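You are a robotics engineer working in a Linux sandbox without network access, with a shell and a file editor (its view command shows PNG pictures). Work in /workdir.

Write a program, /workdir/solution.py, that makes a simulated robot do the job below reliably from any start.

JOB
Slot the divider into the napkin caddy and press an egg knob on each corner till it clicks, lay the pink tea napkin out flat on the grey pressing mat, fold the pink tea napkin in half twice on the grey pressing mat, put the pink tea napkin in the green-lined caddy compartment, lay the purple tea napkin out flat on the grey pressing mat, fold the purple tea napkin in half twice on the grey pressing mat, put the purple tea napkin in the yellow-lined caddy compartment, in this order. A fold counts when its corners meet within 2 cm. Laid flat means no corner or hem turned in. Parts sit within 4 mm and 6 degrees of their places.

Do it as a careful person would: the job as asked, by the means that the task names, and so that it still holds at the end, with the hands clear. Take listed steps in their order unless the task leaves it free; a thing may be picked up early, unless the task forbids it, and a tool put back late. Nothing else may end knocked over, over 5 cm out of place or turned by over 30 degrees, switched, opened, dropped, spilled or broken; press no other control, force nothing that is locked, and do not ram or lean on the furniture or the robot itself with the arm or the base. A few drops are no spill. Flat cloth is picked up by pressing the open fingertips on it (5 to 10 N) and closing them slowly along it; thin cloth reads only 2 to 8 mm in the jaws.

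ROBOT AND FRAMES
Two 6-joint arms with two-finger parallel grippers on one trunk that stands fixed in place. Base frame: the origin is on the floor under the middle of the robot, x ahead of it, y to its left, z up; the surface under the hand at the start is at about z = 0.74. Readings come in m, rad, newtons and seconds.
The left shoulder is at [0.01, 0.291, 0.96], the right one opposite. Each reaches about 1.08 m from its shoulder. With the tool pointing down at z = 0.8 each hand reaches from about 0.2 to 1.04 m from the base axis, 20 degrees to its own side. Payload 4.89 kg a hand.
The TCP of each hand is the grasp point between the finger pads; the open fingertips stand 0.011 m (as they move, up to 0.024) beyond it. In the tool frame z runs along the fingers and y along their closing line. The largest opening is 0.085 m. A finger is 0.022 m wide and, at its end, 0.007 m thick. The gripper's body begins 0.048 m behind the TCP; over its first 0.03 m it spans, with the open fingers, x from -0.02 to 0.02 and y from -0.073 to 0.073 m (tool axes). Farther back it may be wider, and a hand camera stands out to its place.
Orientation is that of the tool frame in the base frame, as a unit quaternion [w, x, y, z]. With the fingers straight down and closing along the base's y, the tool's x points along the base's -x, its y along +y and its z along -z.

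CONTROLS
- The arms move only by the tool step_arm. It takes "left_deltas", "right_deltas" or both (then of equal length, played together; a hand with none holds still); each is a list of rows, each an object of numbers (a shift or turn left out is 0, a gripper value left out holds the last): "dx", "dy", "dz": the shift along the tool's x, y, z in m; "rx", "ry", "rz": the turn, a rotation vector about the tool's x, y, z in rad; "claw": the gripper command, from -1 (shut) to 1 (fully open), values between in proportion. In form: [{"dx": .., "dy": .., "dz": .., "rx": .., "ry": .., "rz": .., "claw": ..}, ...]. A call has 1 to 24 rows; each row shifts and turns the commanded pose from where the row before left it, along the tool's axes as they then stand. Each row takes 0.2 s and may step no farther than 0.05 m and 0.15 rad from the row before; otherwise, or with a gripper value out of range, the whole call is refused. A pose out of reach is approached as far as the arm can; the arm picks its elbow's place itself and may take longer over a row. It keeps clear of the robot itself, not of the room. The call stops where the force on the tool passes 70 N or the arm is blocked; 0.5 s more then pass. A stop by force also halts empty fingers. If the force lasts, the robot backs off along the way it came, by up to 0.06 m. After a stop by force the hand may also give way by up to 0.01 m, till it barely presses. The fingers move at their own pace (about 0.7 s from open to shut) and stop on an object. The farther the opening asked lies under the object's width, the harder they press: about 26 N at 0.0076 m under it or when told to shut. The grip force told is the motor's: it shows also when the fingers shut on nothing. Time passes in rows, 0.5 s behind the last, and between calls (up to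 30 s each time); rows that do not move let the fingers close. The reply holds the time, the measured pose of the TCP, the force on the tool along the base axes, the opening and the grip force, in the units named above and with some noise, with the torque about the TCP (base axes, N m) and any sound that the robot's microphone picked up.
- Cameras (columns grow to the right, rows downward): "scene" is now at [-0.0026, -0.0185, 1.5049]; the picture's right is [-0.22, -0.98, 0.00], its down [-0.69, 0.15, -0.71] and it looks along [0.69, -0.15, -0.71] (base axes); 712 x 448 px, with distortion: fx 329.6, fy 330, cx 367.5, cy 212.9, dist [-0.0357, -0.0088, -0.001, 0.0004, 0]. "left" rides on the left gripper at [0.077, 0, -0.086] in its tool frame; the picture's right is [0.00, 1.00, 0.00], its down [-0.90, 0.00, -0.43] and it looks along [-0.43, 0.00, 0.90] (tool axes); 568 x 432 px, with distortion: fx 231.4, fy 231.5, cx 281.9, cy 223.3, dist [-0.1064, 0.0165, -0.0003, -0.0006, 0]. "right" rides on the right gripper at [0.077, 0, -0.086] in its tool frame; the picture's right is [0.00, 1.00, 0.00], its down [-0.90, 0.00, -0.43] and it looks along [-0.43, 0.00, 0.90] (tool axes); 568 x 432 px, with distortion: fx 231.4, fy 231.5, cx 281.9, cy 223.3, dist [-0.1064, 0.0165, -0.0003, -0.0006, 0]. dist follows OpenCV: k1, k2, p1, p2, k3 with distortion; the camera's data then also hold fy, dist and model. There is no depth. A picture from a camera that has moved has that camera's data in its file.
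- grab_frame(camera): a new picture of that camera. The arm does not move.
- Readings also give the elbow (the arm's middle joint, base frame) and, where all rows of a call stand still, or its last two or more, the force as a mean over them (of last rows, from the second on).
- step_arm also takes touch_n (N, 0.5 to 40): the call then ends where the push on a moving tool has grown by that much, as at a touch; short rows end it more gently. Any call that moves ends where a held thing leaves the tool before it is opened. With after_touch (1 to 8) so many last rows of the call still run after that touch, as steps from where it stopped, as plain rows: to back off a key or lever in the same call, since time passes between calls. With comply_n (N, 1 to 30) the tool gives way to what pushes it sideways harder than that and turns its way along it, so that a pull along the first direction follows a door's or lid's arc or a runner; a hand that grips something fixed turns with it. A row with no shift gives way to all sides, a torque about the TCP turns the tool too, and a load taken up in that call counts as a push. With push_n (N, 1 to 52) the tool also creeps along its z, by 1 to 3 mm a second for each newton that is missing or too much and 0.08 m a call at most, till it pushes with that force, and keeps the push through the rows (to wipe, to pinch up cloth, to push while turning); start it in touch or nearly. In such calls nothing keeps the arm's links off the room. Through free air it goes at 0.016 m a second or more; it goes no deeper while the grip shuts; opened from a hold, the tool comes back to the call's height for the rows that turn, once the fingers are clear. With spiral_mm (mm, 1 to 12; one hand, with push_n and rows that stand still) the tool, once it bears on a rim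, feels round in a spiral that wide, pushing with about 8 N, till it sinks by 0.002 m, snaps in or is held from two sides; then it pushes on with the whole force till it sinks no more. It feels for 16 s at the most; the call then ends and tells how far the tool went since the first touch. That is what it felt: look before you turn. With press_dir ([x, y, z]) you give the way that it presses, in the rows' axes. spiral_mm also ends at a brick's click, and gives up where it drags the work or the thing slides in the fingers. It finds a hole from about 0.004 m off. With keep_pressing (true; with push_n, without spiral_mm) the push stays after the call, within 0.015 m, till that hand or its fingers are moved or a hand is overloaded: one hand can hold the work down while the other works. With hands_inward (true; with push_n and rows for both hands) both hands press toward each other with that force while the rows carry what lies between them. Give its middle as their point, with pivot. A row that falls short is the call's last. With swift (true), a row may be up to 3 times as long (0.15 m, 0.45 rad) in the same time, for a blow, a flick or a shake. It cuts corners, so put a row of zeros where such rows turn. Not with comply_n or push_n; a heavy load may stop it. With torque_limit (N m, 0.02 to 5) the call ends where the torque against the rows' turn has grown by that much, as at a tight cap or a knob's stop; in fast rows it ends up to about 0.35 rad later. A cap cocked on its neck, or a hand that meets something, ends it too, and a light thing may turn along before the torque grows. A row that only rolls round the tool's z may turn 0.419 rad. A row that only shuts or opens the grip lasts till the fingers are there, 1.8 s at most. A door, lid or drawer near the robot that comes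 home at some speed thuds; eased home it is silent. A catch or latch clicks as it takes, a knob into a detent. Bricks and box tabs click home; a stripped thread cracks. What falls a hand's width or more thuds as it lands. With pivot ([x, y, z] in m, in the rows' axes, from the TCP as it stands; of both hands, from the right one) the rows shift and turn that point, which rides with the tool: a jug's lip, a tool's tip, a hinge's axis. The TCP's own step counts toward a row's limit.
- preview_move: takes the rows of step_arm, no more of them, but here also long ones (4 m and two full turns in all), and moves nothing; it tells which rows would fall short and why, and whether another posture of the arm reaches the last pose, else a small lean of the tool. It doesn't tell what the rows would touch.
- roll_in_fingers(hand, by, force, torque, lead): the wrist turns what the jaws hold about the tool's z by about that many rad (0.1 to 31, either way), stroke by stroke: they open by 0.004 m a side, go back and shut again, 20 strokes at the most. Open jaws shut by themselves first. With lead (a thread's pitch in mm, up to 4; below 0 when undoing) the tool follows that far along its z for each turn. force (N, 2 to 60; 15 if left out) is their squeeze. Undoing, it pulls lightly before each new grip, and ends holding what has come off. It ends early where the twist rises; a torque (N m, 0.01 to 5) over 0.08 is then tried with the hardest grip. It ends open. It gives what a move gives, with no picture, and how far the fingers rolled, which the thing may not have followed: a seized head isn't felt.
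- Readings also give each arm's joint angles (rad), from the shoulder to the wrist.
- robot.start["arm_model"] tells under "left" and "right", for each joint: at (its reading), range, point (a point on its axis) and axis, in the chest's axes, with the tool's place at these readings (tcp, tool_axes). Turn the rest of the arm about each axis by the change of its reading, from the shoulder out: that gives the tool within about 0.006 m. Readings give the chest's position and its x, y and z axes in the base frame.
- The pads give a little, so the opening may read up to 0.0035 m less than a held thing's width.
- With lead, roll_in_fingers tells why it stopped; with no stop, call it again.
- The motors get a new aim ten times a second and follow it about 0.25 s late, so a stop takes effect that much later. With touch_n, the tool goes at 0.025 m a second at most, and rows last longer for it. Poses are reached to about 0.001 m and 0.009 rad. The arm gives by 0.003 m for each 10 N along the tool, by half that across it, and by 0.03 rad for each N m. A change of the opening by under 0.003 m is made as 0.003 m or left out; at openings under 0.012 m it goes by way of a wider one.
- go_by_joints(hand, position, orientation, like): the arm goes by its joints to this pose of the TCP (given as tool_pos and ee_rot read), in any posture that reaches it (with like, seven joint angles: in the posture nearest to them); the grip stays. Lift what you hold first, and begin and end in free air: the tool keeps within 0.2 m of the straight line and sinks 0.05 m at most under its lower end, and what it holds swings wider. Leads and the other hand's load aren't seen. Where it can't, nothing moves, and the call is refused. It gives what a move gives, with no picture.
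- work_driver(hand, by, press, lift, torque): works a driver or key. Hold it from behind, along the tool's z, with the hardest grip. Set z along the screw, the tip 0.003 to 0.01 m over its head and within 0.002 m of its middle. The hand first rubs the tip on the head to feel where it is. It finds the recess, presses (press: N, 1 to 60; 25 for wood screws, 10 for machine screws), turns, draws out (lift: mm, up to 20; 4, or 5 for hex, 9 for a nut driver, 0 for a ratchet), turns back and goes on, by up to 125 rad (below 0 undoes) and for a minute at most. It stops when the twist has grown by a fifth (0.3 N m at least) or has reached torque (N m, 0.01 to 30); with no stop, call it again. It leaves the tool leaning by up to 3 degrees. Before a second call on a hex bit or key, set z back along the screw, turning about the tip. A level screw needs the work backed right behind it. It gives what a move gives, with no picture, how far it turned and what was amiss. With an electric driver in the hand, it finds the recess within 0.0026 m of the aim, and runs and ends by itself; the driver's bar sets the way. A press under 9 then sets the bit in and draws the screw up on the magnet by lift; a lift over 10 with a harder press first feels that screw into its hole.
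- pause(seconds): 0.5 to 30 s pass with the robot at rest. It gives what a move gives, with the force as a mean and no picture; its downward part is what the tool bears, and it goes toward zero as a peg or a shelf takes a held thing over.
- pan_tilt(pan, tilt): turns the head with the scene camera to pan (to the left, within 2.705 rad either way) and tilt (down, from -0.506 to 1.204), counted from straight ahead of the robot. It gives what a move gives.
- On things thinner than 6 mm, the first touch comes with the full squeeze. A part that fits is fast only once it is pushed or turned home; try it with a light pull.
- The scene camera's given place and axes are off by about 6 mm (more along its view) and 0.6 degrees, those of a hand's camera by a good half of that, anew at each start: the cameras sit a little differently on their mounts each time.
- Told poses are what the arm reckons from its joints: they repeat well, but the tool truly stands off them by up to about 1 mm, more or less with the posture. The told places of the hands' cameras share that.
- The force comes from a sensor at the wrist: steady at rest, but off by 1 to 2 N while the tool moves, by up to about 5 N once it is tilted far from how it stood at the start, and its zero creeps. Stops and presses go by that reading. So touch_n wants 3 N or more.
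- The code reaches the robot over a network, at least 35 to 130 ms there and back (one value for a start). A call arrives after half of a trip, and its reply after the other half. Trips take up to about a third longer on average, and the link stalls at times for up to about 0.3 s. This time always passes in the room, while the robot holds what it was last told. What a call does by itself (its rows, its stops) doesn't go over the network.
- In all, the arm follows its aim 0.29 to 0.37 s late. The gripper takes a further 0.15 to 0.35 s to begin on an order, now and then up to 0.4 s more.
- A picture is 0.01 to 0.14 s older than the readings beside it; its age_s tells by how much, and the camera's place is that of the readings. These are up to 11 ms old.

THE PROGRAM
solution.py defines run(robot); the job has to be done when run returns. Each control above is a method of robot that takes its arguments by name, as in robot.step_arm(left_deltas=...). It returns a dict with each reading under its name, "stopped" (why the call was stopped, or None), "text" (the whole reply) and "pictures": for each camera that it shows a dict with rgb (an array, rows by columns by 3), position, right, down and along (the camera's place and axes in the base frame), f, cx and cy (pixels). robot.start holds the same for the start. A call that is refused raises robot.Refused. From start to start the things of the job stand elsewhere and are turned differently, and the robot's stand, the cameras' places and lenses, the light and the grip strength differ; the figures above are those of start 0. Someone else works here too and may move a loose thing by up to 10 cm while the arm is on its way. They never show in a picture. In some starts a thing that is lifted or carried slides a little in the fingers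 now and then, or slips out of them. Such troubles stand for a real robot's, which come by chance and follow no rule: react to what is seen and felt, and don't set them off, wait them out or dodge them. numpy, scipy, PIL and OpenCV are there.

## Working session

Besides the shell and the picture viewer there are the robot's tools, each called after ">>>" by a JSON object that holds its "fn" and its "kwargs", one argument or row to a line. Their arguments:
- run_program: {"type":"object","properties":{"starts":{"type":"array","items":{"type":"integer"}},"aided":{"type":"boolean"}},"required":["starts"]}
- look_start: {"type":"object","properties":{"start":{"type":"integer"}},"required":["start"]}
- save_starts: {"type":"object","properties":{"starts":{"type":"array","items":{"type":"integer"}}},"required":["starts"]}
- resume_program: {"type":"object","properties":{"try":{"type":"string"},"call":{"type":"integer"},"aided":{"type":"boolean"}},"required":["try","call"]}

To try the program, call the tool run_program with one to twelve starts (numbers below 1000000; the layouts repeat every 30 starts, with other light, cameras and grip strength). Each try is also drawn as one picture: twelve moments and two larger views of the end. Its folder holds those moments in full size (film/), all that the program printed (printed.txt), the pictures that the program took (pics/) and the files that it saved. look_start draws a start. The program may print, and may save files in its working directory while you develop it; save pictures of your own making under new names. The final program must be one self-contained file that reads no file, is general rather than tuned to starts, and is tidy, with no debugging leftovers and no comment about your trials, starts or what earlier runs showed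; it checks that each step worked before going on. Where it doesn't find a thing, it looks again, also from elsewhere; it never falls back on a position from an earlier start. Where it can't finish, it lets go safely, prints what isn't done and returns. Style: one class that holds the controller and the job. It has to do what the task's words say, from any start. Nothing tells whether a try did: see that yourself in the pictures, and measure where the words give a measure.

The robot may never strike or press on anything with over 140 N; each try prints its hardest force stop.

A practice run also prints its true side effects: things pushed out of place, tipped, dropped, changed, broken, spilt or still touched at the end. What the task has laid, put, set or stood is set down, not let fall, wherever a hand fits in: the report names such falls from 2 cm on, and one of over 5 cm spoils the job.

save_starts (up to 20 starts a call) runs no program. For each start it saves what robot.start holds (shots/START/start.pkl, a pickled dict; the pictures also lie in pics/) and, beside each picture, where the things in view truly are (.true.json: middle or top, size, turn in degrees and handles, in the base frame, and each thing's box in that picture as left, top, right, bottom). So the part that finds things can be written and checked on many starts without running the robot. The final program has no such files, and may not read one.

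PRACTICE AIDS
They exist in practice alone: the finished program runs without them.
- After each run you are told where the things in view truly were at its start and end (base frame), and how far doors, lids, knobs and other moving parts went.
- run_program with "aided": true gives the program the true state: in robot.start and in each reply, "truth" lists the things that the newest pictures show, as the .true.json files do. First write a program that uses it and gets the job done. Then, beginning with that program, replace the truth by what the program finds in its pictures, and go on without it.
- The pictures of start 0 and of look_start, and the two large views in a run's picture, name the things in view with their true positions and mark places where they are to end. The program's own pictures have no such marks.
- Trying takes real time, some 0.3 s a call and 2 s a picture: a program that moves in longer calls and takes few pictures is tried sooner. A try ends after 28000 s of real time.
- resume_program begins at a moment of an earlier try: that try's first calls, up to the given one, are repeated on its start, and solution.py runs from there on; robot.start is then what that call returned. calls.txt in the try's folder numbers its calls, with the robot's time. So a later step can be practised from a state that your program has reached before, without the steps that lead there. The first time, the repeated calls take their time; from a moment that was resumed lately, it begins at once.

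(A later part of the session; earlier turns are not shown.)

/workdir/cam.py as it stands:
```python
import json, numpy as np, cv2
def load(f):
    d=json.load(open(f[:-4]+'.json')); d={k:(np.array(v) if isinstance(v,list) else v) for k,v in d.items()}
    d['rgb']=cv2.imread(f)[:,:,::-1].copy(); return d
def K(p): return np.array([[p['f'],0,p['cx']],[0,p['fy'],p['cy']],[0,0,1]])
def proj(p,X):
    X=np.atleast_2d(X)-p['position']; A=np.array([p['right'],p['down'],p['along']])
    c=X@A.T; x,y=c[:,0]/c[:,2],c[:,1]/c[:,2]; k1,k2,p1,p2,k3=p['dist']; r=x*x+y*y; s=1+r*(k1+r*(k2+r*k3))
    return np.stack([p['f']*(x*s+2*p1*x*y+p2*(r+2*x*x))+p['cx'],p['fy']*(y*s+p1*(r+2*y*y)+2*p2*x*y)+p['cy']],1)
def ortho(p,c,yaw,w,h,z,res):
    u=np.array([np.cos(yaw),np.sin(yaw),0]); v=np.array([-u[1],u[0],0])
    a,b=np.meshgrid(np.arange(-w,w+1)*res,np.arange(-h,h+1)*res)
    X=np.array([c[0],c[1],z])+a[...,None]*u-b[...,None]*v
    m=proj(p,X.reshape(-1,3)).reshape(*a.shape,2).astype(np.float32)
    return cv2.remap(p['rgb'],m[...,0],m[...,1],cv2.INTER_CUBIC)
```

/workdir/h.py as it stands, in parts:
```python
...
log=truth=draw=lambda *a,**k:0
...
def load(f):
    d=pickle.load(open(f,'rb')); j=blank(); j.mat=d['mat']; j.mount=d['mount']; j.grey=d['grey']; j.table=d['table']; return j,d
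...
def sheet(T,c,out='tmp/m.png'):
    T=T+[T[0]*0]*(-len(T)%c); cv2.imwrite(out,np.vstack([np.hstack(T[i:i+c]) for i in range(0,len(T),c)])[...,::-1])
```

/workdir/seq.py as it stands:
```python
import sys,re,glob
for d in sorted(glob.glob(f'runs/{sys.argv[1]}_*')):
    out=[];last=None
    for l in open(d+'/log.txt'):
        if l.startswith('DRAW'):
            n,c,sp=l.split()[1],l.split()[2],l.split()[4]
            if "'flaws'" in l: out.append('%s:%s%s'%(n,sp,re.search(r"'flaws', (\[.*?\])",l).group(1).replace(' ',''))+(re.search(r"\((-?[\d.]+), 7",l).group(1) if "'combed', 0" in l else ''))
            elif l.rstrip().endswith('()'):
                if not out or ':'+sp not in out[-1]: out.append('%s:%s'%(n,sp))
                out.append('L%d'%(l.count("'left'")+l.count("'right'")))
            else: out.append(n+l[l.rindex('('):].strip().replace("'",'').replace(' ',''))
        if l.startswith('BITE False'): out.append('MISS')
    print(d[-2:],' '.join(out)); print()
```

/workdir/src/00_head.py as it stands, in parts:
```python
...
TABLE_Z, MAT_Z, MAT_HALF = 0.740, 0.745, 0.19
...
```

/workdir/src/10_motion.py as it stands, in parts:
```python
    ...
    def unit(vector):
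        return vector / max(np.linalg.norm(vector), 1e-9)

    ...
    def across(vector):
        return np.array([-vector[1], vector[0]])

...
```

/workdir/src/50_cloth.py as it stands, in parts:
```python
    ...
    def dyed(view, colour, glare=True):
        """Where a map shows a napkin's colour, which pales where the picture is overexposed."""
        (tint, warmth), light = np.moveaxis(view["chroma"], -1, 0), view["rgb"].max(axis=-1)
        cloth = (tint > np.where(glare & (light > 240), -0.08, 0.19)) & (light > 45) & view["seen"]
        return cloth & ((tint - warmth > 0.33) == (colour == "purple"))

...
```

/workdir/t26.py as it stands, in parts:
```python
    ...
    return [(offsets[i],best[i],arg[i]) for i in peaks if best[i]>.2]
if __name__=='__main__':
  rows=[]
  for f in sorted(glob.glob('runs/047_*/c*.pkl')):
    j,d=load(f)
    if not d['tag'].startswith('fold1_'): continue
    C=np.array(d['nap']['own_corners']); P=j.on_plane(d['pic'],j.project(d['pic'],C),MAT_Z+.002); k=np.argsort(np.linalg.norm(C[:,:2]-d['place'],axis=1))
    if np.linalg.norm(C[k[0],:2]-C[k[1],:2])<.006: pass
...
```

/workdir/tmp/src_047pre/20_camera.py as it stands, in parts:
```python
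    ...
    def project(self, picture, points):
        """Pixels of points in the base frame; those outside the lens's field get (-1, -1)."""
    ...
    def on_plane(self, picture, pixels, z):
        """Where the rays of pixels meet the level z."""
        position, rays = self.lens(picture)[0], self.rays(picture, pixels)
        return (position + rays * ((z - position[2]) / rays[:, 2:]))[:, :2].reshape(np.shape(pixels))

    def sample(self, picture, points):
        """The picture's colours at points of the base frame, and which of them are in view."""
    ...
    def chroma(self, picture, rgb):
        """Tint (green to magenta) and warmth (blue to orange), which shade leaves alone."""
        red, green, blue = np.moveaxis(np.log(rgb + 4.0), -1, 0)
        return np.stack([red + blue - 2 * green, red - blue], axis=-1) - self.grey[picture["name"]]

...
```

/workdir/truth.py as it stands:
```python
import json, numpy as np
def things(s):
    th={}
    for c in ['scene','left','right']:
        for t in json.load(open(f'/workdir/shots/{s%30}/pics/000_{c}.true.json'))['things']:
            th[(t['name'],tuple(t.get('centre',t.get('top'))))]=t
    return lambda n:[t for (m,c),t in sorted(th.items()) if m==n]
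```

```bash
cd /workdir && cat > t27.py <<'E'
from h import *
def ridges(j,p,start,along,inward,length):
    runs, offsets = np.arange(0.0, length, 0.0005), np.arange(-0.010, 0.05, 0.0005)
    points = start + runs[:, None, None] * along + offsets[:, None] * inward
    rgb, seen = j.sample(p, np.concatenate([points, np.full(points.shape[:2] + (1,), MAT_Z + 0.002)], axis=-1))
    light = cv2.GaussianBlur(np.log(rgb.sum(axis=-1) + 12), (0, 0), 0.8, sigmaY=4.0)
    near,far=[np.array([np.roll(light,k,axis=1),np.roll(light,-k,axis=1)])-light for k in (3,6)]
    dip=np.minimum(near.min(0),(4*near.mean(0)-far.mean(0))/3)
    return rgb,dip*seen
if __name__=='__main__':
  T=[]
  for f in sorted(glob.glob('runs/047_*/c*.pkl')):
    j,d=load(f)
    if not d['tag'].startswith('fold1_'): continue
    if f[14:-4] not in sys.argv[1:]: continue
    C=np.array(d['nap']['own_corners']); P=j.on_plane(d['pic'],j.project(d['pic'],C),MAT_Z+.002); k=np.argsort(np.linalg.norm(C[:,:2]-d['place'],axis=1))
    b,t=P[k[0]],P[k[1]]; side=j.unit(C[k[2:],:2].mean(0)-C[k[:2],:2].mean(0)); ahead=j.across(side); ahead*=np.sign(ahead[0])
    ims=[]
    for al,inw in ((side,ahead),(ahead,side)):
        rgb,dip=ridges(j,d['pic'],b-.01*al,al,inw,.15)
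        a=np.ascontiguousarray(np.clip(rgb,0,255).astype(np.uint8)); cv2.circle(a,(int((t-b)@inw/.0005+20),int((t-b)@al/.0005+20)),2,(0,255,0),1)
        ims+=[a,np.repeat(np.clip(dip*12000,0,255).astype(np.uint8)[...,None],3,2)]
    im=np.ascontiguousarray(np.hstack(ims)); cv2.putText(im,f[14:-4],(4,290),0,.5,(255,255,0),1); T.append(im)
  sheet(T,4)
E
python3 t27.py 44/c09 44/c11 44/c34 44/c35 44/c36 44/c37 45/c29 46/c16 46/c19 46/c37 47/c39 49/c43 49/c45 52/c09 52/c30 52/c51 58/c30 58/c33 60/c31 60/c34
```

```text
(no output)
```

View /workdir/tmp/m.png

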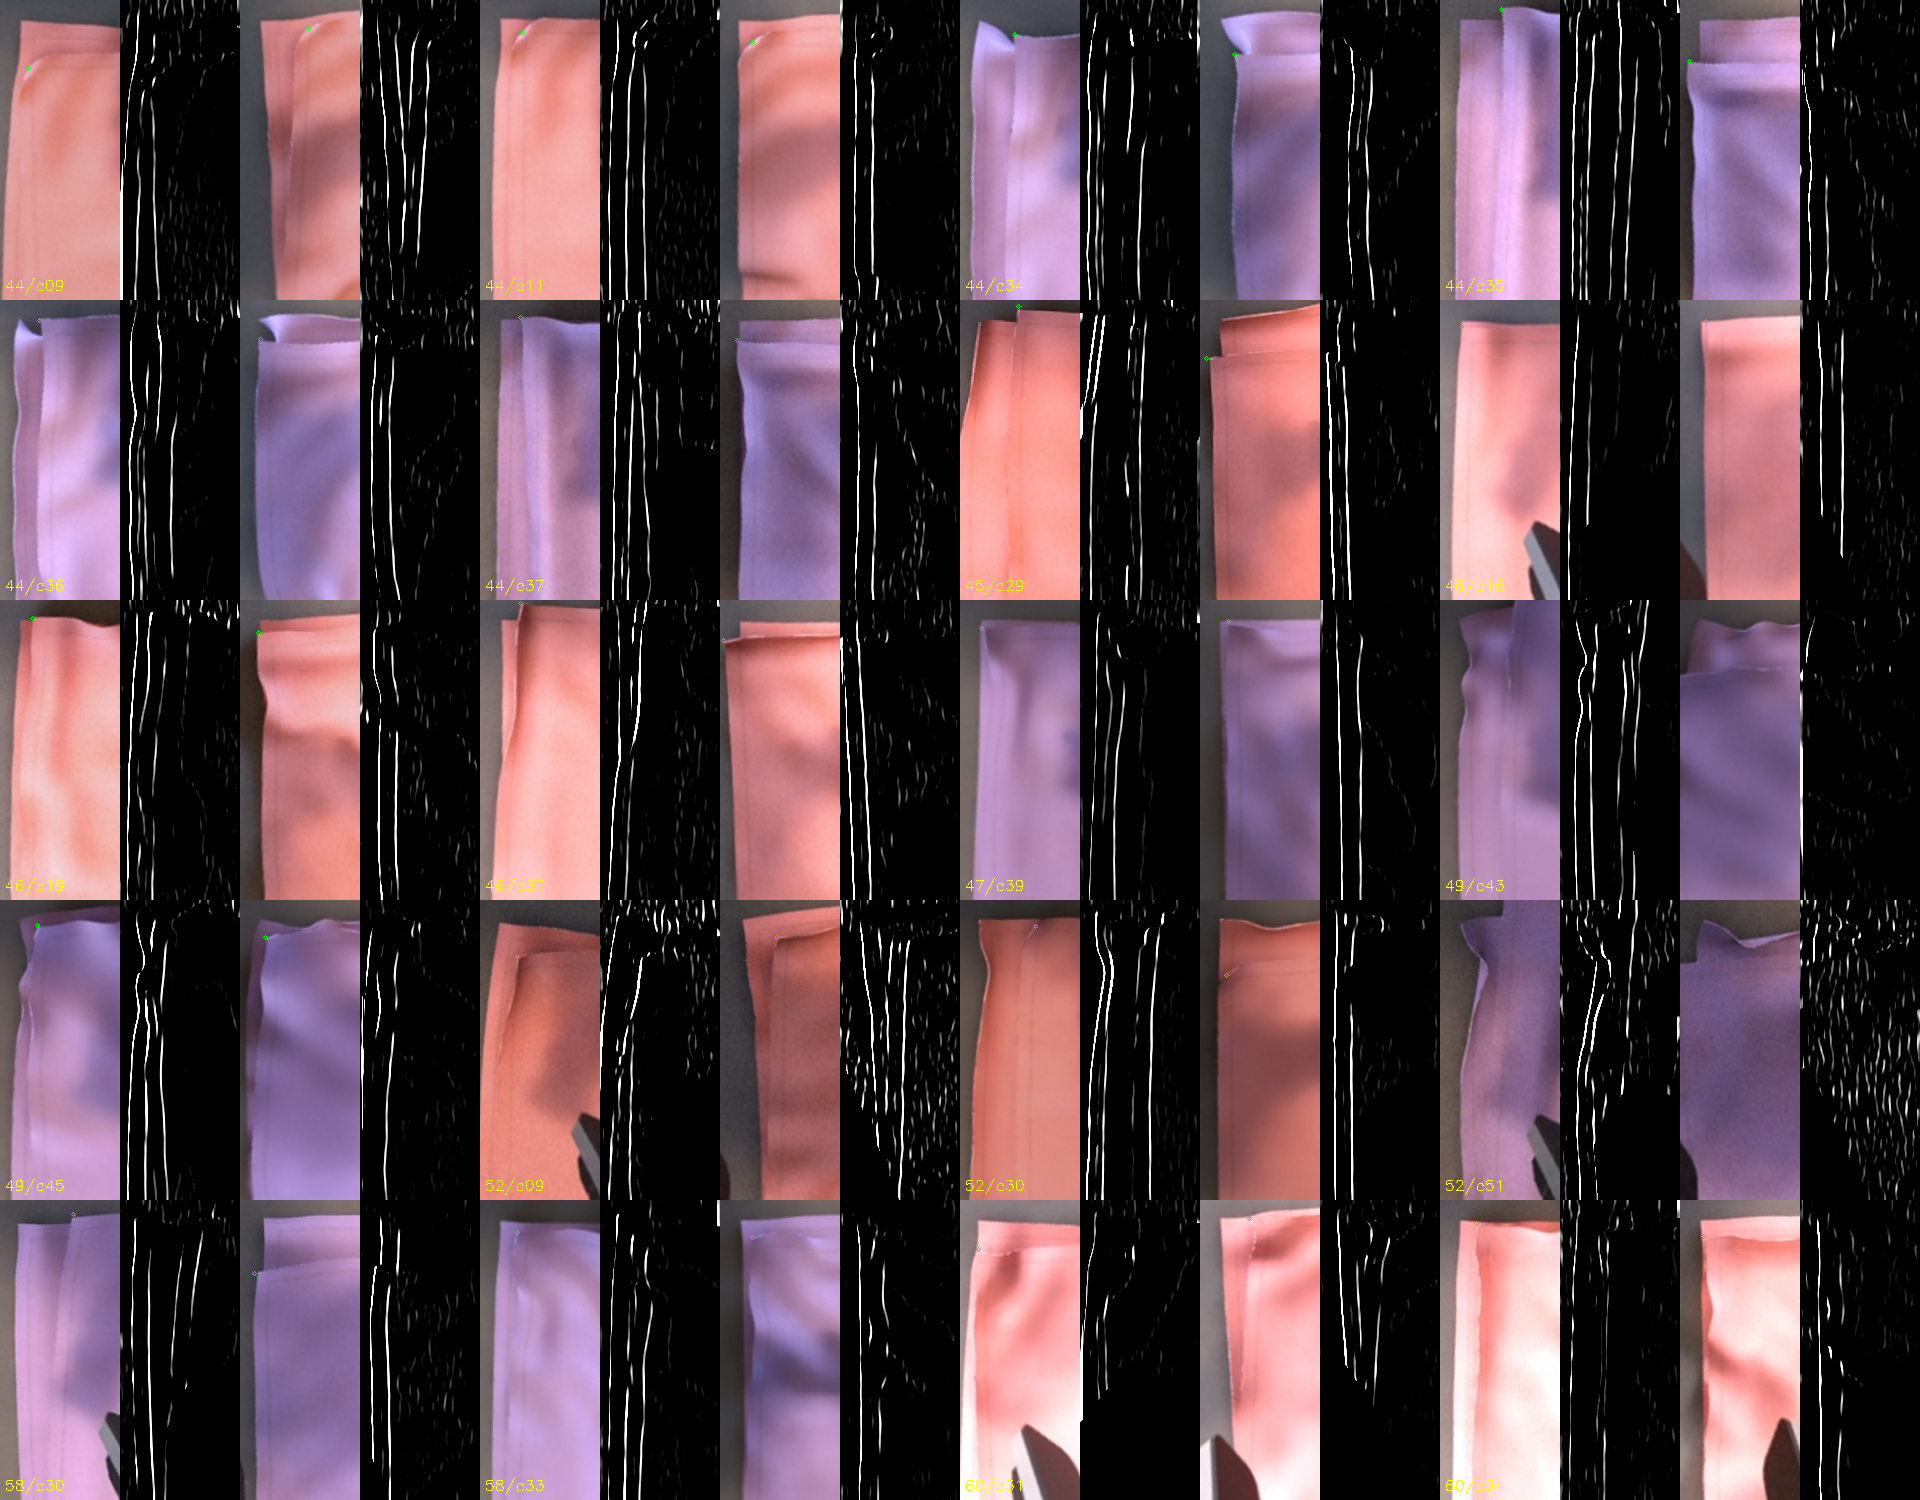

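```bash
cd /workdir && cat > t28.py <<'E'
from h import *
STITCH=.0072
def best_path(gain):
    """The way down the rows of a table, a column aside at most from row to row, that gathers the most."""
    totals = [gain[0]]
    for row in gain[1:]:
        padded = np.pad(totals[-1] - 0.1, 1, constant_values=-1e3)
        totals.append(row + np.max([padded[:-2], totals[-1], padded[2:]], axis=0))
    path = [int(totals[-1].argmax())]
    for total in totals[-2::-1]:
        first = max(path[-1] - 1, 0)
        path.append(first + int(total[first:path[-1] + 2].argmax()))
    return np.array(path[::-1]), totals[-1].max() / len(gain)
def ledge(self, picture, colour, start, along, inward, length=0.09, dbg=None):
    runs, offsets = np.arange(0.0, length, 0.0005), np.arange(-0.025, 0.055, 0.0005)
    points = start + runs[:, None, None] * along + offsets[:, None] * inward
    rgb, seen = self.sample(picture, np.insert(points, 2, MAT_Z + 0.002, axis=-1))
    soft = cv2.GaussianBlur(rgb, (0, 0), 0.8, sigmaY=3.0)[::3]
    cloth = self.dyed(dict(rgb=soft, chroma=self.chroma(picture, soft), seen=seen[::3]), colour)
    brim = np.argmax(cloth & np.roll(cloth, -4, axis=1), axis=1)
    light = np.log(soft.sum(axis=-1) + 12)
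    near, far = (np.array([np.roll(light, k, axis=1), np.roll(light, -k, axis=1)]) - light for k in (3, 6))
    sharp = (4 * near.mean(axis=0) - far.mean(axis=0)) / 3
    grain = 1.5 * np.median(np.abs(sharp[cloth])) if cloth.any() else 1.0
    gain = np.clip(np.minimum(near.min(axis=0), sharp) / max(3 * grain, 0.006), 0, 1) * cloth
    gain[:, -6:] = 0
    found, outer, L = None, brim + 3, []
    while True:
        path, strength = best_path(np.where(np.arange(len(offsets)) > outer[:, None] + 4, gain, 0.0))
        L.append((round(float(np.median(path-brim))/2),round(strength,2)))
        if strength < 0.4:
            break
        found = outer = np.maximum(path,outer)
    if dbg is not None: dbg.update(rgb=soft,gain=gain,found=found,brim=brim,L=L,grain=grain)
    return None if found is None else (offsets[brim], offsets[found] - STITCH)
if __name__=='__main__':
  T=[];E=[]
  for f in sorted(glob.glob('runs/047_*/c*.pkl')):
    j,d=load(f)
    if not d['tag'].startswith('fold1_'): continue
    C=np.array(d['nap']['own_corners']); P=j.on_plane(d['pic'],j.project(d['pic'],C),MAT_Z+.002); k=np.argsort(np.linalg.norm(C[:,:2]-d['place'],axis=1))
    b,t=P[k[0]],P[k[1]]; side=j.unit(C[k[2:],:2].mean(0)-C[k[:2],:2].mean(0)); ahead=j.across(side); ahead*=np.sign(ahead[0])
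    o=b+min((t-b)@ahead,0)*ahead+min((t-b)@side,0)*side; ta,ts=(t-o)@ahead,(t-o)@side
    colour='purple' if np.median(j.chroma(d['pic'],j.sample(d['pic'],np.array([[[*(o+.05*side+.05*ahead),MAT_Z]]]))[0])[...,1])<.1 else 'pink'
    s=f[14:-4]; ims=[]
    for al,inw,tt in ((side,ahead,ta),(ahead,side,ts)):
        D={}; r=ledge(j,d['pic'],colour,o+.025*al,al,inw,dbg=D)
        g=np.nan if r is None else np.median((r[1]-r[0])[:20]); E.append(1000*(g-tt))
        s+=' | true %2.0f got %3.0f g%.4f %-42s'%(1000*tt,1000*g,D['grain'],str(D['L']).replace('np.float64','').replace('(','').replace('),',';').replace(')','').replace(' ',''))
    if not (abs(E[-1])<4 and abs(E[-2])<4): print(s)
  E=np.array(E); print(np.isnan(E).sum(),len(E),np.nanmedian(E),np.nanpercentile(np.abs(E),[50,80,90,95]))
E
python3 t28.py
```

```text
43/c12 | true 24 got   1 g0.0070 [7,np.float320.6;32,np.float320.36]        | true -0 got   1 g0.0064 [8,np.float320.54;47,np.float320.14]      
43/c13 | true 23 got  25 g0.0052 [32,np.float320.97;36,np.float320.07]      | true  5 got  -2 g0.0053 [8,np.float320.76;11,np.float320.23]      
43/c14 | true  8 got nan g0.0061 [8,np.float320.37]                         | true  0 got   5 g0.0062 [11,np.float320.76;18,np.float320.12]     
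44/c09 | true  4 got   3 g0.0044 [14,np.float320.81;24,np.float320.12]      | true 24 got  15 g0.0079 [18,np.float320.84;48,np.float320.02]     
44/c10 | true 27 got  13 g0.0091 [6,np.float320.49;18,np.float320.43;26,np.float320.39] | true -0 got nan g0.0086 [6,np.float320.2]                         
44/c11 | true 11 got   8 g0.0043 [7,np.float320.98;16,np.float320.91;25,np.float320.13] | true  6 got   0 g0.0045 [8,np.float320.98;50,np.float320.1]       
44/c12 | true  8 got   8 g0.0093 [15,np.float320.72;45,np.float320.06]      | true  8 got  -0 g0.0098 [8,np.float320.65;22,np.float320.16]      
44/c34 | true 17 got  13 g0.0081 [24,np.float320.73;26,np.float320.11]      | true  7 got   1 g0.0060 [8,np.float320.86;23,np.float320.04]      
44/c35 | true 21 got  22 g0.0112 [6,np.float320.6;20,np.float320.49;28,np.float320.46;45,np.float320.08] | true  0 got nan g0.0085 [8,np.float320.32]                        
44/c36 | true 10 got   6 g0.0067 [19,np.float320.72;20,np.float320.09]      | true  0 got   1 g0.0052 [8,np.float320.96;30,np.float320.08]      
44/c37 | true 10 got   4 g0.0113 [6,np.float320.64;14,np.float320.5;20,np.float320.14] | true -0 got   9 g0.0088 [8,np.float320.44;27,np.float320.14]      
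45/c09 | true 17 got  -3 g0.0074 [5,np.float320.5;33,np.float320.39]        | true  0 got   1 g0.0067 [8,np.float320.66;17,np.float320.15]      
45/c10 | true 24 got  19 g0.0053 [29,np.float320.95;42,np.float320.11]      | true  5 got   6 g0.0064 [13,np.float320.92;18,np.float320.11]     
45/c11 | true  6 got   2 g0.0081 [18,np.float320.52;26,np.float320.37]      | true  0 got   4 g0.0070 [10,np.float320.68;16,np.float320.11]     
45/c12 | true 11 got   6 g0.0054 [18,np.float320.97;26,np.float320.12]      | true  2 got   2 g0.0061 [9,np.float320.99;14,np.float320.1]       
45/c28 | true 16 got  -1 g0.0072 [8,np.float320.75;26,np.float320.19]       | true  2 got   5 g0.0070 [12,np.float320.94;16,np.float320.11]     
45/c30 | true  9 got  15 g0.0078 [8,np.float320.64;24,np.float320.61;57,np.float320.05] | true  0 got   1 g0.0063 [8,np.float320.97;14,np.float320.15]      
46/c19 | true  6 got nan g1.0000 [0,np.float320.0]                          | true  0 got nan g1.0000 [0,np.float320.0]                         
46/c37 | true 10 got   2 g0.0046 [7,np.float320.84;30,np.float320.17]       | true -0 got   0 g0.0067 [8,np.float320.97;28,np.float320.1]       
46/c38 | true  8 got   0 g0.0040 [6,np.float320.89;40,np.float320.06]       | true  2 got   1 g0.0048 [10,np.float321.0;16,np.float320.13]      
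46/c39 | true  8 got   0 g0.0052 [8,np.float320.77;32,np.float320.15]       | true -0 got   0 g0.0060 [8,np.float320.98;12,np.float320.1]       
47/c19 | true 20 got  24 g0.0046 [7,np.float320.98;32,np.float320.92;56,np.float320.02] | true  0 got   4 g0.0038 [8,np.float320.83;30,np.float320.08]      
47/c21 | true  9 got  14 g0.0042 [7,np.float320.99;23,np.float320.95;32,np.float320.06] | true -0 got   3 g0.0036 [9,np.float320.97;32,np.float320.11]      
47/c23 | true  8 got  12 g0.0039 [7,np.float320.99;22,np.float320.93;27,np.float320.07] | true -0 got   5 g0.0035 [10,np.float320.84;36,np.float320.09]     
49/c22 | true 23 got  14 g0.0056 [7,np.float320.87;26,np.float320.75;28,np.float320.14] | true  9 got   8 g0.0044 [14,np.float320.97;22,np.float320.06]     
49/c24 | true 23 got  14 g0.0066 [7,np.float320.86;26,np.float320.72;28,np.float320.13] | true  9 got   8 g0.0046 [14,np.float320.99;23,np.float320.07]     
49/c26 | true 11 got   6 g0.0056 [18,np.float320.85;18,np.float320.07]      | true  7 got   4 g0.0041 [10,np.float320.98;25,np.float320.11]     
49/c42 | true 10 got   9 g0.0049 [19,np.float320.79;32,np.float320.01]      | true 17 got  12 g0.0048 [17,np.float320.94;44,np.float320.07]     
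49/c43 | true 30 got  21 g0.0060 [6,np.float320.72;20,np.float320.61;28,np.float320.6;47,np.float320.02] | true  0 got   1 g0.0039 [8,np.float320.81;40,np.float320.08]      
49/c45 | true  9 got   3 g0.0042 [13,np.float320.87;54,np.float320.03]      | true  3 got   7 g0.0035 [13,np.float320.85;42,np.float320.06]     
52/c09 | true  9 got   7 g0.0120 [15,np.float320.62;59,np.float320.06]      | true 18 got  10 g0.0139 [14,np.float320.76;32,np.float320.09]     
52/c10 | true 20 got  13 g0.0039 [7,np.float320.99;20,np.float320.9;26,np.float320.26] | true -0 got nan g0.0036 [6,np.float320.34]                        
52/c11 | true 12 got   8 g0.0103 [9,np.float320.63;16,np.float320.44;46,np.float320.08] | true  7 got   1 g0.0110 [8,np.float320.86;33,np.float320.16]      
52/c13 | true 11 got   6 g0.0119 [15,np.float320.57;46,np.float320.11]      | true  7 got   1 g0.0120 [8,np.float320.84;36,np.float320.15]      
52/c29 | true  8 got  16 g0.0105 [29,np.float320.47;63,np.float320.08]      | true -0 got   1 g0.0113 [8,np.float320.57;34,np.float320.18]      
52/c30 | true 28 got  18 g0.0045 [28,np.float320.99;33,np.float320.04]      | true  3 got   1 g0.0036 [8,np.float320.83;12,np.float320.08]      
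52/c31 | true  5 got  12 g0.0101 [24,np.float320.56;48,np.float320.06]      | true -0 got   1 g0.0101 [8,np.float320.63;46,np.float320.18]      
52/c32 | true 12 got   5 g0.0036 [17,np.float320.9;36,np.float320.06]       | true  3 got   1 g0.0032 [8,np.float320.98;52,np.float320.07]      
52/c51 | true 22 got nan g0.0139 [20,np.float320.34]                        | true  0 got   1 g0.0120 [8,np.float320.4;29,np.float320.17]       
52/c52 | true  0 got  -0 g0.0027 [8,np.float321.0;26,np.float320.13]        | true 17 got  12 g0.0047 [7,np.float320.82;17,np.float320.64;46,np.float320.03]
52/c53 | true 12 got nan g0.0121 [16,np.float320.38]                        | true  0 got   2 g0.0105 [8,np.float320.42;38,np.float320.14]      
58/c30 | true 27 got  14 g0.0069 [7,np.float320.94;18,np.float320.49;27,np.float320.29] | true  0 got   0 g0.0049 [8,np.float320.91;37,np.float320.12]      
58/c31 | true -0 got   2 g0.0031 [13,np.float320.94;24,np.float320.11]      | true 15 got  10 g0.0043 [14,np.float320.76;22,np.float320.03]     
60/c32 | true 25 got nan g1.0000 [0,np.float320.0]                          | true  0 got nan g1.0000 [0,np.float320.0]                         
60/c33 | true 10 got nan g0.0034 [16,np.float320.31]                        | true  1 got   1 g0.0024 [8,np.float320.59;43,np.float320.1]       
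60/c34 | true  8 got nan g1.0000 [0,np.float320.0]                          | true  2 got nan g1.0000 [0,np.float320.0]                         
13 156 -0.6449595635857139 [2.2257 5.3319 7.7926 9.3538]
```

```bash
cd /workdir && cat > t29.py <<'E'
from t28 import *
import itertools
def ledge(self, picture, colour, start, along, inward, length=0.09, sy=3.,sx=.8,cf=3,cm=.006,thr=.4,k1=3,w=(1,1,1),dbg=None):
    runs, offsets = np.arange(0.0, length, 0.0005), np.arange(-0.025, 0.055, 0.0005)
    points = start + runs[:, None, None] * along + offsets[:, None] * inward
    rgb, seen = self.sample(picture, np.insert(points, 2, MAT_Z + 0.002, axis=-1))
    soft = cv2.GaussianBlur(rgb, (0, 0), sx, sigmaY=sy)[::4]
    cloth = self.dyed(dict(rgb=soft, chroma=self.chroma(picture, soft), seen=seen[::4]), colour)
    brim = np.argmax(cloth & np.roll(cloth, -4, axis=1), axis=1)
    light = np.log(soft@np.array(w,np.float32) + 12)
    near, far = (np.array([np.roll(light, k, axis=1), np.roll(light, -k, axis=1)]) - light for k in (k1, 2*k1))
    sharp = (4 * near.mean(axis=0) - far.mean(axis=0)) / 3
    grain = np.median(np.abs(sharp[cloth])) if cloth.any() else 1.0
    gain = np.clip(np.minimum(near.min(axis=0), sharp) / max(cf * grain, cm), 0, 1) * cloth
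    gain[:, -2*k1:] = 0
    outer, L = brim + 3, []
    for _ in range(5):
        path, strength = best_path(np.where(np.arange(len(offsets)) > outer[:, None] + 4, gain, 0.0))
        L.append((float(np.median((path-brim)[:15]))/2,float(strength),float(np.median((path-brim)))/2))
        if strength < 0.2: break
        outer = np.maximum(path,outer)
    if dbg is not None: dbg.update(rgb=soft,gain=gain)
    return L
D=[]
for f in sorted(glob.glob('runs/047_*/c*.pkl')):
    j,d=load(f)
    if not d['tag'].startswith('fold1_'): continue
    C=np.array(d['nap']['own_corners']); P=j.on_plane(d['pic'],j.project(d['pic'],C),MAT_Z+.002); k=np.argsort(np.linalg.norm(C[:,:2]-d['place'],axis=1))
    b,t=P[k[0]],P[k[1]]; side=j.unit(C[k[2:],:2].mean(0)-C[k[:2],:2].mean(0)); ahead=j.across(side); ahead*=np.sign(ahead[0])
    o=b+min((t-b)@ahead,0)*ahead+min((t-b)@side,0)*side; ta,ts=(t-o)@ahead,(t-o)@side
    c=j.sample(d['pic'],np.array([[[*(o+.02*side+.03*ahead),MAT_Z]]]))[0][0,0]; colour='purple' if c[2]>c[0] else 'pink'
    for al,inw,tt in ((side,ahead,ta),(ahead,side,ts)): D.append((f[14:-4],j,d['pic'],colour,o+.025*al,al,inw,1000*tt))
if __name__=='__main__':
  for sy,sx,cf,k1 in itertools.product((4.,7.),(.8,1.2),(1.5,2.5),(3,4)):
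    R=[(ledge(*a[1:7],sy=sy,sx=sx,cf=cf,cm=.004,k1=k1),a[7]) for a in D]; out=''
    for thr in (.3,.35,.4,.45,.5,.55):
        E=np.array([([x[0] for x in L if x[1]>thr] or [np.nan])[-1]-7.2-t for L,t in R])
        out+=' | %.2f n%d -%d +%d'%(thr,np.isnan(E).sum(),(E<-9).sum(),(E>7).sum())
    print(sy,sx,cf,k1,out)
E
python3 t29.py
```

```text
4.0 0.8 1.5 3  | 0.30 n6 -3 +47 | 0.35 n6 -3 +28 | 0.40 n8 -3 +16 | 0.45 n8 -5 +11 | 0.50 n9 -6 +6 | 0.55 n11 -7 +3
4.0 0.8 1.5 4  | 0.30 n7 -4 +40 | 0.35 n7 -5 +26 | 0.40 n8 -5 +17 | 0.45 n8 -6 +10 | 0.50 n11 -9 +7 | 0.55 n13 -9 +5
4.0 0.8 2.5 3  | 0.30 n6 -3 +14 | 0.35 n8 -4 +4 | 0.40 n9 -5 +4 | 0.45 n9 -6 +3 | 0.50 n9 -8 +2 | 0.55 n12 -8 +2
4.0 0.8 2.5 4  | 0.30 n8 -6 +8 | 0.35 n9 -7 +6 | 0.40 n10 -9 +6 | 0.45 n13 -9 +4 | 0.50 n13 -9 +4 | 0.55 n18 -10 +2
4.0 1.2 1.5 3  | 0.30 n7 -5 +28 | 0.35 n8 -6 +21 | 0.40 n8 -6 +15 | 0.45 n10 -7 +7 | 0.50 n12 -10 +5 | 0.55 n14 -10 +2
4.0 1.2 1.5 4  | 0.30 n7 -7 +36 | 0.35 n8 -8 +26 | 0.40 n9 -9 +14 | 0.45 n11 -11 +9 | 0.50 n11 -12 +6 | 0.55 n17 -10 +5
4.0 1.2 2.5 3  | 0.30 n7 -5 +9 | 0.35 n9 -7 +5 | 0.40 n9 -7 +4 | 0.45 n12 -10 +4 | 0.50 n13 -9 +3 | 0.55 n17 -9 +2
4.0 1.2 2.5 4  | 0.30 n8 -8 +8 | 0.35 n10 -9 +6 | 0.40 n12 -10 +6 | 0.45 n12 -10 +5 | 0.50 n14 -11 +4 | 0.55 n18 -13 +2
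7.0 0.8 1.5 3  | 0.30 n7 -3 +41 | 0.35 n7 -3 +27 | 0.40 n7 -4 +15 | 0.45 n7 -4 +13 | 0.50 n9 -6 +8 | 0.55 n12 -8 +4
7.0 0.8 1.5 4  | 0.30 n7 -5 +43 | 0.35 n7 -6 +27 | 0.40 n7 -6 +19 | 0.45 n8 -7 +13 | 0.50 n11 -9 +8 | 0.55 n12 -10 +8
7.0 0.8 2.5 3  | 0.30 n7 -4 +16 | 0.35 n7 -4 +7 | 0.40 n8 -6 +4 | 0.45 n8 -6 +3 | 0.50 n9 -8 +2 | 0.55 n12 -9 +2
7.0 0.8 2.5 4  | 0.30 n7 -6 +12 | 0.35 n8 -6 +6 | 0.40 n8 -7 +5 | 0.45 n10 -10 +4 | 0.50 n13 -9 +3 | 0.55 n15 -9 +3
7.0 1.2 1.5 3  | 0.30 n7 -5 +26 | 0.35 n7 -6 +19 | 0.40 n8 -6 +14 | 0.45 n8 -8 +11 | 0.50 n12 -10 +5 | 0.55 n14 -10 +4
7.0 1.2 1.5 4  | 0.30 n7 -5 +31 | 0.35 n7 -6 +24 | 0.40 n8 -7 +16 | 0.45 n9 -8 +13 | 0.50 n11 -9 +9 | 0.55 n17 -8 +8
7.0 1.2 2.5 3  | 0.30 n7 -5 +13 | 0.35 n8 -5 +7 | 0.40 n9 -6 +5 | 0.45 n9 -9 +4 | 0.50 n12 -9 +3 | 0.55 n16 -8 +2
7.0 1.2 2.5 4  | 0.30 n7 -8 +13 | 0.35 n8 -8 +7 | 0.40 n10 -10 +6 | 0.45 n12 -10 +5 | 0.50 n13 -11 +5 | 0.55 n17 -13 +3
```

```bash
cd /workdir && cat > t30.py <<'E'
from t29 import *
T=[]
for a in D:
    g={}; L=ledge(*a[1:7],sy=4.,sx=.6,cf=2.5,cm=.004,dbg=g)
    e=([x[0] for x in L if x[1]>.37] or [np.nan])[-1]-7.2-a[7]
    if not -9<e<7:
        print(a[0],a[3],round(a[7]),[(x[0],round(x[1],2)) for x in L])
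        im=np.hstack([np.clip(g['rgb'],0,255).astype(np.uint8),np.repeat((g['gain']*255).astype(np.uint8)[...,None],3,2)]); im=np.ascontiguousarray(np.repeat(im,4,0)); cv2.putText(im,a[0]+' %d'%a[7],(4,14),0,.5,(255,255,0),1); T.append(im)
sheet(T,5)
E
python3 t30.py
```

```text
44/c09 pink 24 [(22.0, 0.97), (47.0, 0.05)]
44/c10 pink 0 [(5.5, 0.37), (21.0, 0.3), (34.0, 0.17)]
44/c36 pink 10 [(0.0, 0.0)]
44/c36 pink 0 [(0.0, 0.0)]
45/c28 pink 16 [(6.5, 0.96), (29.5, 0.36), (55.5, 0.12)]
47/c39 purple 1 [(12.0, 0.91), (22.5, 0.45), (17.0, 0.07)]
47/c41 purple 5 [(14.5, 0.92), (25.0, 0.41), (21.5, 0.07)]
52/c29 pink 8 [(22.5, 0.69), (56.0, 0.14)]
52/c30 pink 28 [(25.5, 0.99), (34.5, 0.09)]
52/c31 pink 5 [(20.0, 0.87), (45.0, 0.14)]
52/c51 purple 22 [(17.5, 0.57), (44.0, 0.14)]
52/c52 pink 0 [(0.0, 0.0)]
52/c52 pink 17 [(23.5, 0.0)]
52/c54 pink 10 [(0.0, 0.0)]
52/c54 pink 0 [(21.0, 0.0)]
```

View /workdir/tmp/m.png

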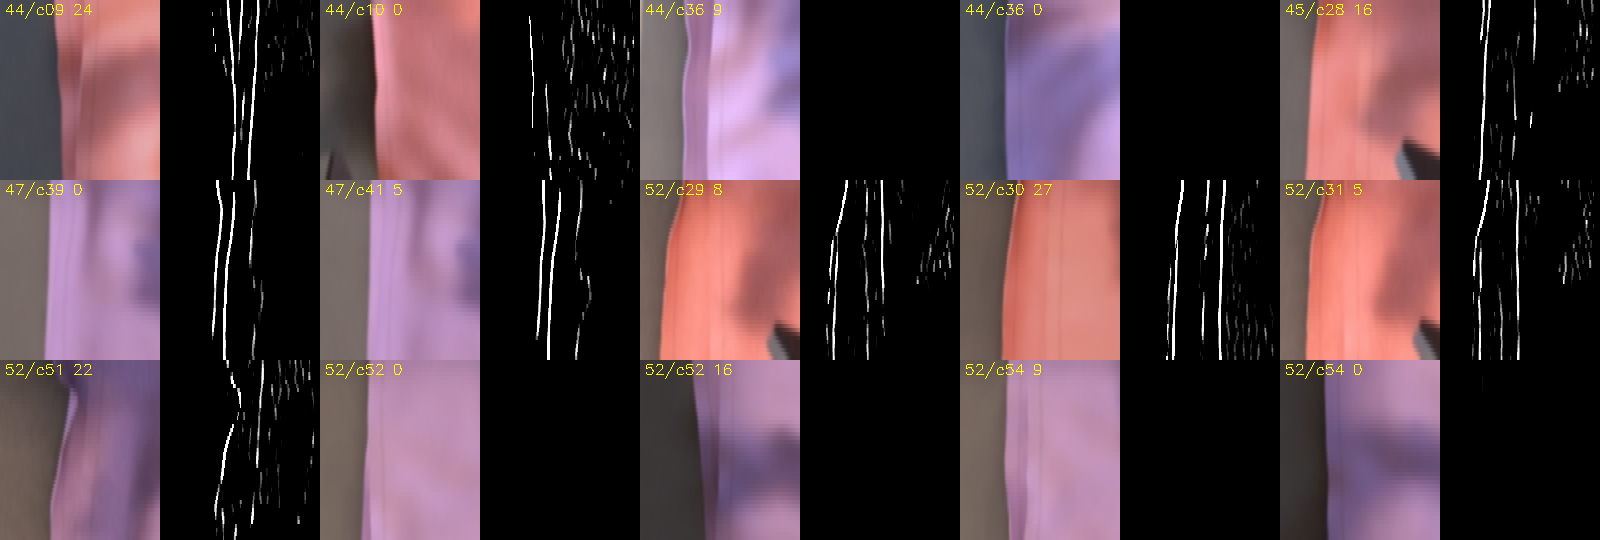

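```bash
cd /workdir && python3 seq.py 047 | sed 's/(fold/ (fold/g' | cut -c1-700
```

```text
43 1:0.19 L1 2:0.33 L2 3:0.65 L2 4:0.87 L2 5:0.87 L2 6:0.89 L2 7:0.99[12]-0.0005 8:1.00[] 11 (fold1,True) 16(half,) 19 (fold2,True) 21(stow,True) 22:0.28 L1 23:0.28 L2 24:0.57 L2 25:0.72 L2 26:0.78 L2 27:0.98[14,13,11]0.0 28:0.95[23,19,13,8] 29:0.97[16,11,10,8] 30:0.97[19,14,9,8] L2 32:0.97[13,10,8]0.0 33:0.96[25,15,9,8] 34:0.95[24,14,13,10,8] 35:0.96[22,14,12,10] L2 37:0.97[12,9,9,8]0.0 38:0.95[21,19,14,12,10,10,9] 39:0.96[15,10,9,8,8]

44 1:0.19 L1 2:0.44 L2 3:0.75 L2 4:0.97[15,12,10,8]0.0 5:1.00[7] 8 (fold1,True) 13(half,) 16 (fold2,True) 18(stow,True) 19:0.30 L1 20:0.38 L2 21:0.73 L2 22:0.79 L2 23:0.93[19,19,17,15,14,11,11,11,8]0.0 24:0.95[14,13,11,11,11,10] 25:0.96[13,13,11,9,8] 26:0.95[13,13,10,10,9] L2 28:0.96[13,12,11,10,10,10,8]0.0 29:0.98[11,9] 30:0.99[9] 33 (fold1,True) 38(half,) 41 (fold2,True) 43(stow,True)

45 1:0.27 L1 2:0.30 L2 3:0.63 L2 4:0.98[10]-0.0005 5:0.98[10,9] 8 (fold1,True) 13(half,) MISS 14 (fold2,False) 15:0.51 L2 16:1.01[]-0.0011 MISS 17 (fold1,False) 18:0.93[32,27,24,20,19,19]-0.0011 19:0.92[34,29,25,22,21,21] 20:0.91[34,30,28,24,22,21] 21:0.96[16,13,10,9] L2 23:0.98[11]-0.0011 24:0.98[] 27 (fold1,True) 32(half,) 35 (fold2,True) 37(stow,True) 38:0.25 L1 39:0.28 L2 40:0.29 L2 41:0.82 L2 42:0.99[10,9]-0.0005 43:1.00[] MISS 44 (fold1,False) 45:0.92[36,29,22,21,18,16,9]-0.0005 46:0.92[34,25,23,20,18,17] 47:0.92[32,27,25,24,22,20,19,8] 48:0.92[35,27,22,21,19,18,8] L2 50:0.94[25,21,19,17,10]-0.0005 51:0.95[27,16,14,12] 52:0.95[27,17,13,13,8] 53:0.95[28,18,14,13] L2 55:1.00[12]-0.0005 5

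46 1:0.20 L1 2:0.36 L2 MISS 3:0.36 L2 4:0.56 L2 5:0.97[12,8]-0.0011 6:0.92[60,50,45] L2 MISS 8:0.97[11,9] 9:0.94[61,10,8] L2 11:0.97[9,9]-0.0011 12:0.99[] 15 (fold1,True) 20(half,) MISS 21 (fold2,False) 22:0.48 L2 23:0.50 L2 24:0.53 L2 25:0.54 L2 26:0.53 L1 27:0.33 L2 28:0.58 L2 29:0.59 L2 30:0.98[11,8]-0.0011 31:0.96[33] 32:0.99[] 35 (fold1,True) 40(half,) MISS 41 (fold2,False) 42:0.45 L2 43:0.49 L2 44:0.56 L2 45:0.55 L2 46:0.56 L2 47:0.55 L1 48:0.46 L2 49:0.58 L2 50:0.91[28,24,23,22,20,20,13]-0.0005 51:0.97[16,13] 52:0.98[12,10] 53:0.89[13,12,11] L2

47 1:0.25 L1 MISS 2:0.25 L1 3:0.34 L2 4:0.53 L2 5:0.78 L2 6:0.78 L2 7:0.77 L2 8:0.77 L1 9:0.48 L2 10:0.91 L2 MISS 11:0.93 L2 MISS 12:0.92 L2 MISS 13:0.92 L2 14:1.00[]0.0 17 (fold1,True) 24(half,) 27 (fold2,True) 29(stow,True) 30:0.26 L1 31:0.44 L2 32:0.60 L2 33:0.99[11,9]0.0 34:1.00[] 37 (fold1,True) 42(half,) 45 (fold2,True) 47(stow,True)

48 

49 1:0.16 L1 2:0.35 L2 3:0.49 L2 4:0.99[8]-0.0011 5:1.00[] MISS 6 (fold1,False) 7:0.93[29,23,23,21,20,20]-0.0005 8:0.93[32,26,24,21,20,18] 9:0.92[32,27,24,23,20] 10:0.93[30,26,24,22,20,19] L2 12:0.95[26,21,19,16,15,11,11,9]-0.0005 13:0.96[14,11,10] 14:0.97[14,12,8,8] 15:0.97[14,10,9,8] L2 17:1.00[8]-0.0005 18:1.00[7] 21 (fold1,True) 28(half,) 31 (fold2,True) 33(stow,True) 34:0.24 L1 35:0.36 L2 36:0.74 L2 37:0.98[9]0.0 38:0.99[] 41 (fold1,True) 46(half,) MISS 47 (fold2,False)

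50 

51 1:0.18 L1 2:0.34 L2 3:0.45 L2 4:0.57 L2 5:0.59 L2 6:0.61 L2 7:0.61 L1 8:0.38 L2 9:0.76 L2 MISS 10:0.74 L2 MISS 11:0.72 L2 12:0.78 L2 13:1.00[11,8,7]-0.0005 14:1.02[] 17 (fold1,True) 22(half,) 25 (fold2,True) 27(stow,True) 28:0.30 L1 29:0.35 L2 30:0.69 L2 31:0.97[13,10,8]-0.0011 32:0.99[7] MISS 33 (fold1,False) 34:0.92[27,25,24,22,21,21]0.0 35:0.95[20,18,14,14,13,13] 36:0.95[19,16,14,14,12,12] 37:0.96[17,14,12,11,11,10] L2 39:0.96[15,12,12,9,8,8]0.0 40:0.98[9,8] 43 (fold1,False)

52 1:0.17 L1 2:0.39 L2 3:0.52 L2 4:0.70 L2 5:1.01[]0.0 8 (fold1,True) 15(half,) MISS 16 (fold2,False) 17:0.47 L2 18:0.56 L2 19:0.55 L2 20:1.00[18]-0.0011 L2 22:1.00[12,12]-0.0011 23:1.00[12] 24:1.00[11] 25:0.99[8] 28 (fold1,True) 33(half,) 36 (fold2,True) 38(stow,True) 39:0.25 L1 40:0.29 L2 41:0.18 L2 42:0.30 L2 43:0.58 L2 44:0.97[19,10,9]-0.0005 45:0.98[12,10,9] 46:0.98[14,11] 47:0.99[9,8] 50 (fold1,True) 55(half,) MISS 56 (fold2,False)

58 1:0.17 L1 2:0.31 L2 3:0.66 L2 4:0.77 L2 5:0.98[16,9]-0.0005 6:0.99[] 9 (fold1,True) 14(half,) 17 (fold2,True) 19(stow,True) 20:0.28 L1 21:0.29 L2 22:0.48 L2 23:0.60 L2 24:0.73 L2 25:1.00[7,7]0.0 26:1.00[7] 29 (fold1,True) 34(half,) 37 (fold2,True) 39(stow,True)

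60 1:0.16 L1 MISS 2:0.19 L1 3:0.38 L2 4:0.50 L2 5:0.94[19,15,15,13,12,9,9,8,7]-0.0011 6:0.95[15,9,8,7,7] 7:0.97[8,8,7,7] MISS 8 (fold1,False) 9:0.89[42,35,31,29,26,22,8]-0.0005 10:0.56 L2 11:0.96[17,14,11,10,9,7]-0.0005 12:0.95[18,15,12,11] 13:0.97[12,9,8,8] 14:0.55 L2 MISS 15:0.87 L2 16:0.95[21,18,17,13,9,9,8]-0.0005 17:0.96[19,17,14,11,11,9] 18:0.96[19,14,14,11,10] 19:0.96[20,18,15,13,10,9] L2 21:0.97[12,12]-0.0005 22:0.98[16] 23:0.98[16,8] 24:0.98[15,7] L2 26:0.99[16,13]-0.0005 27:0.99[8] 30 (fold1,True) 35(half,) 38 (fold2,True) 40(stow,True)
```

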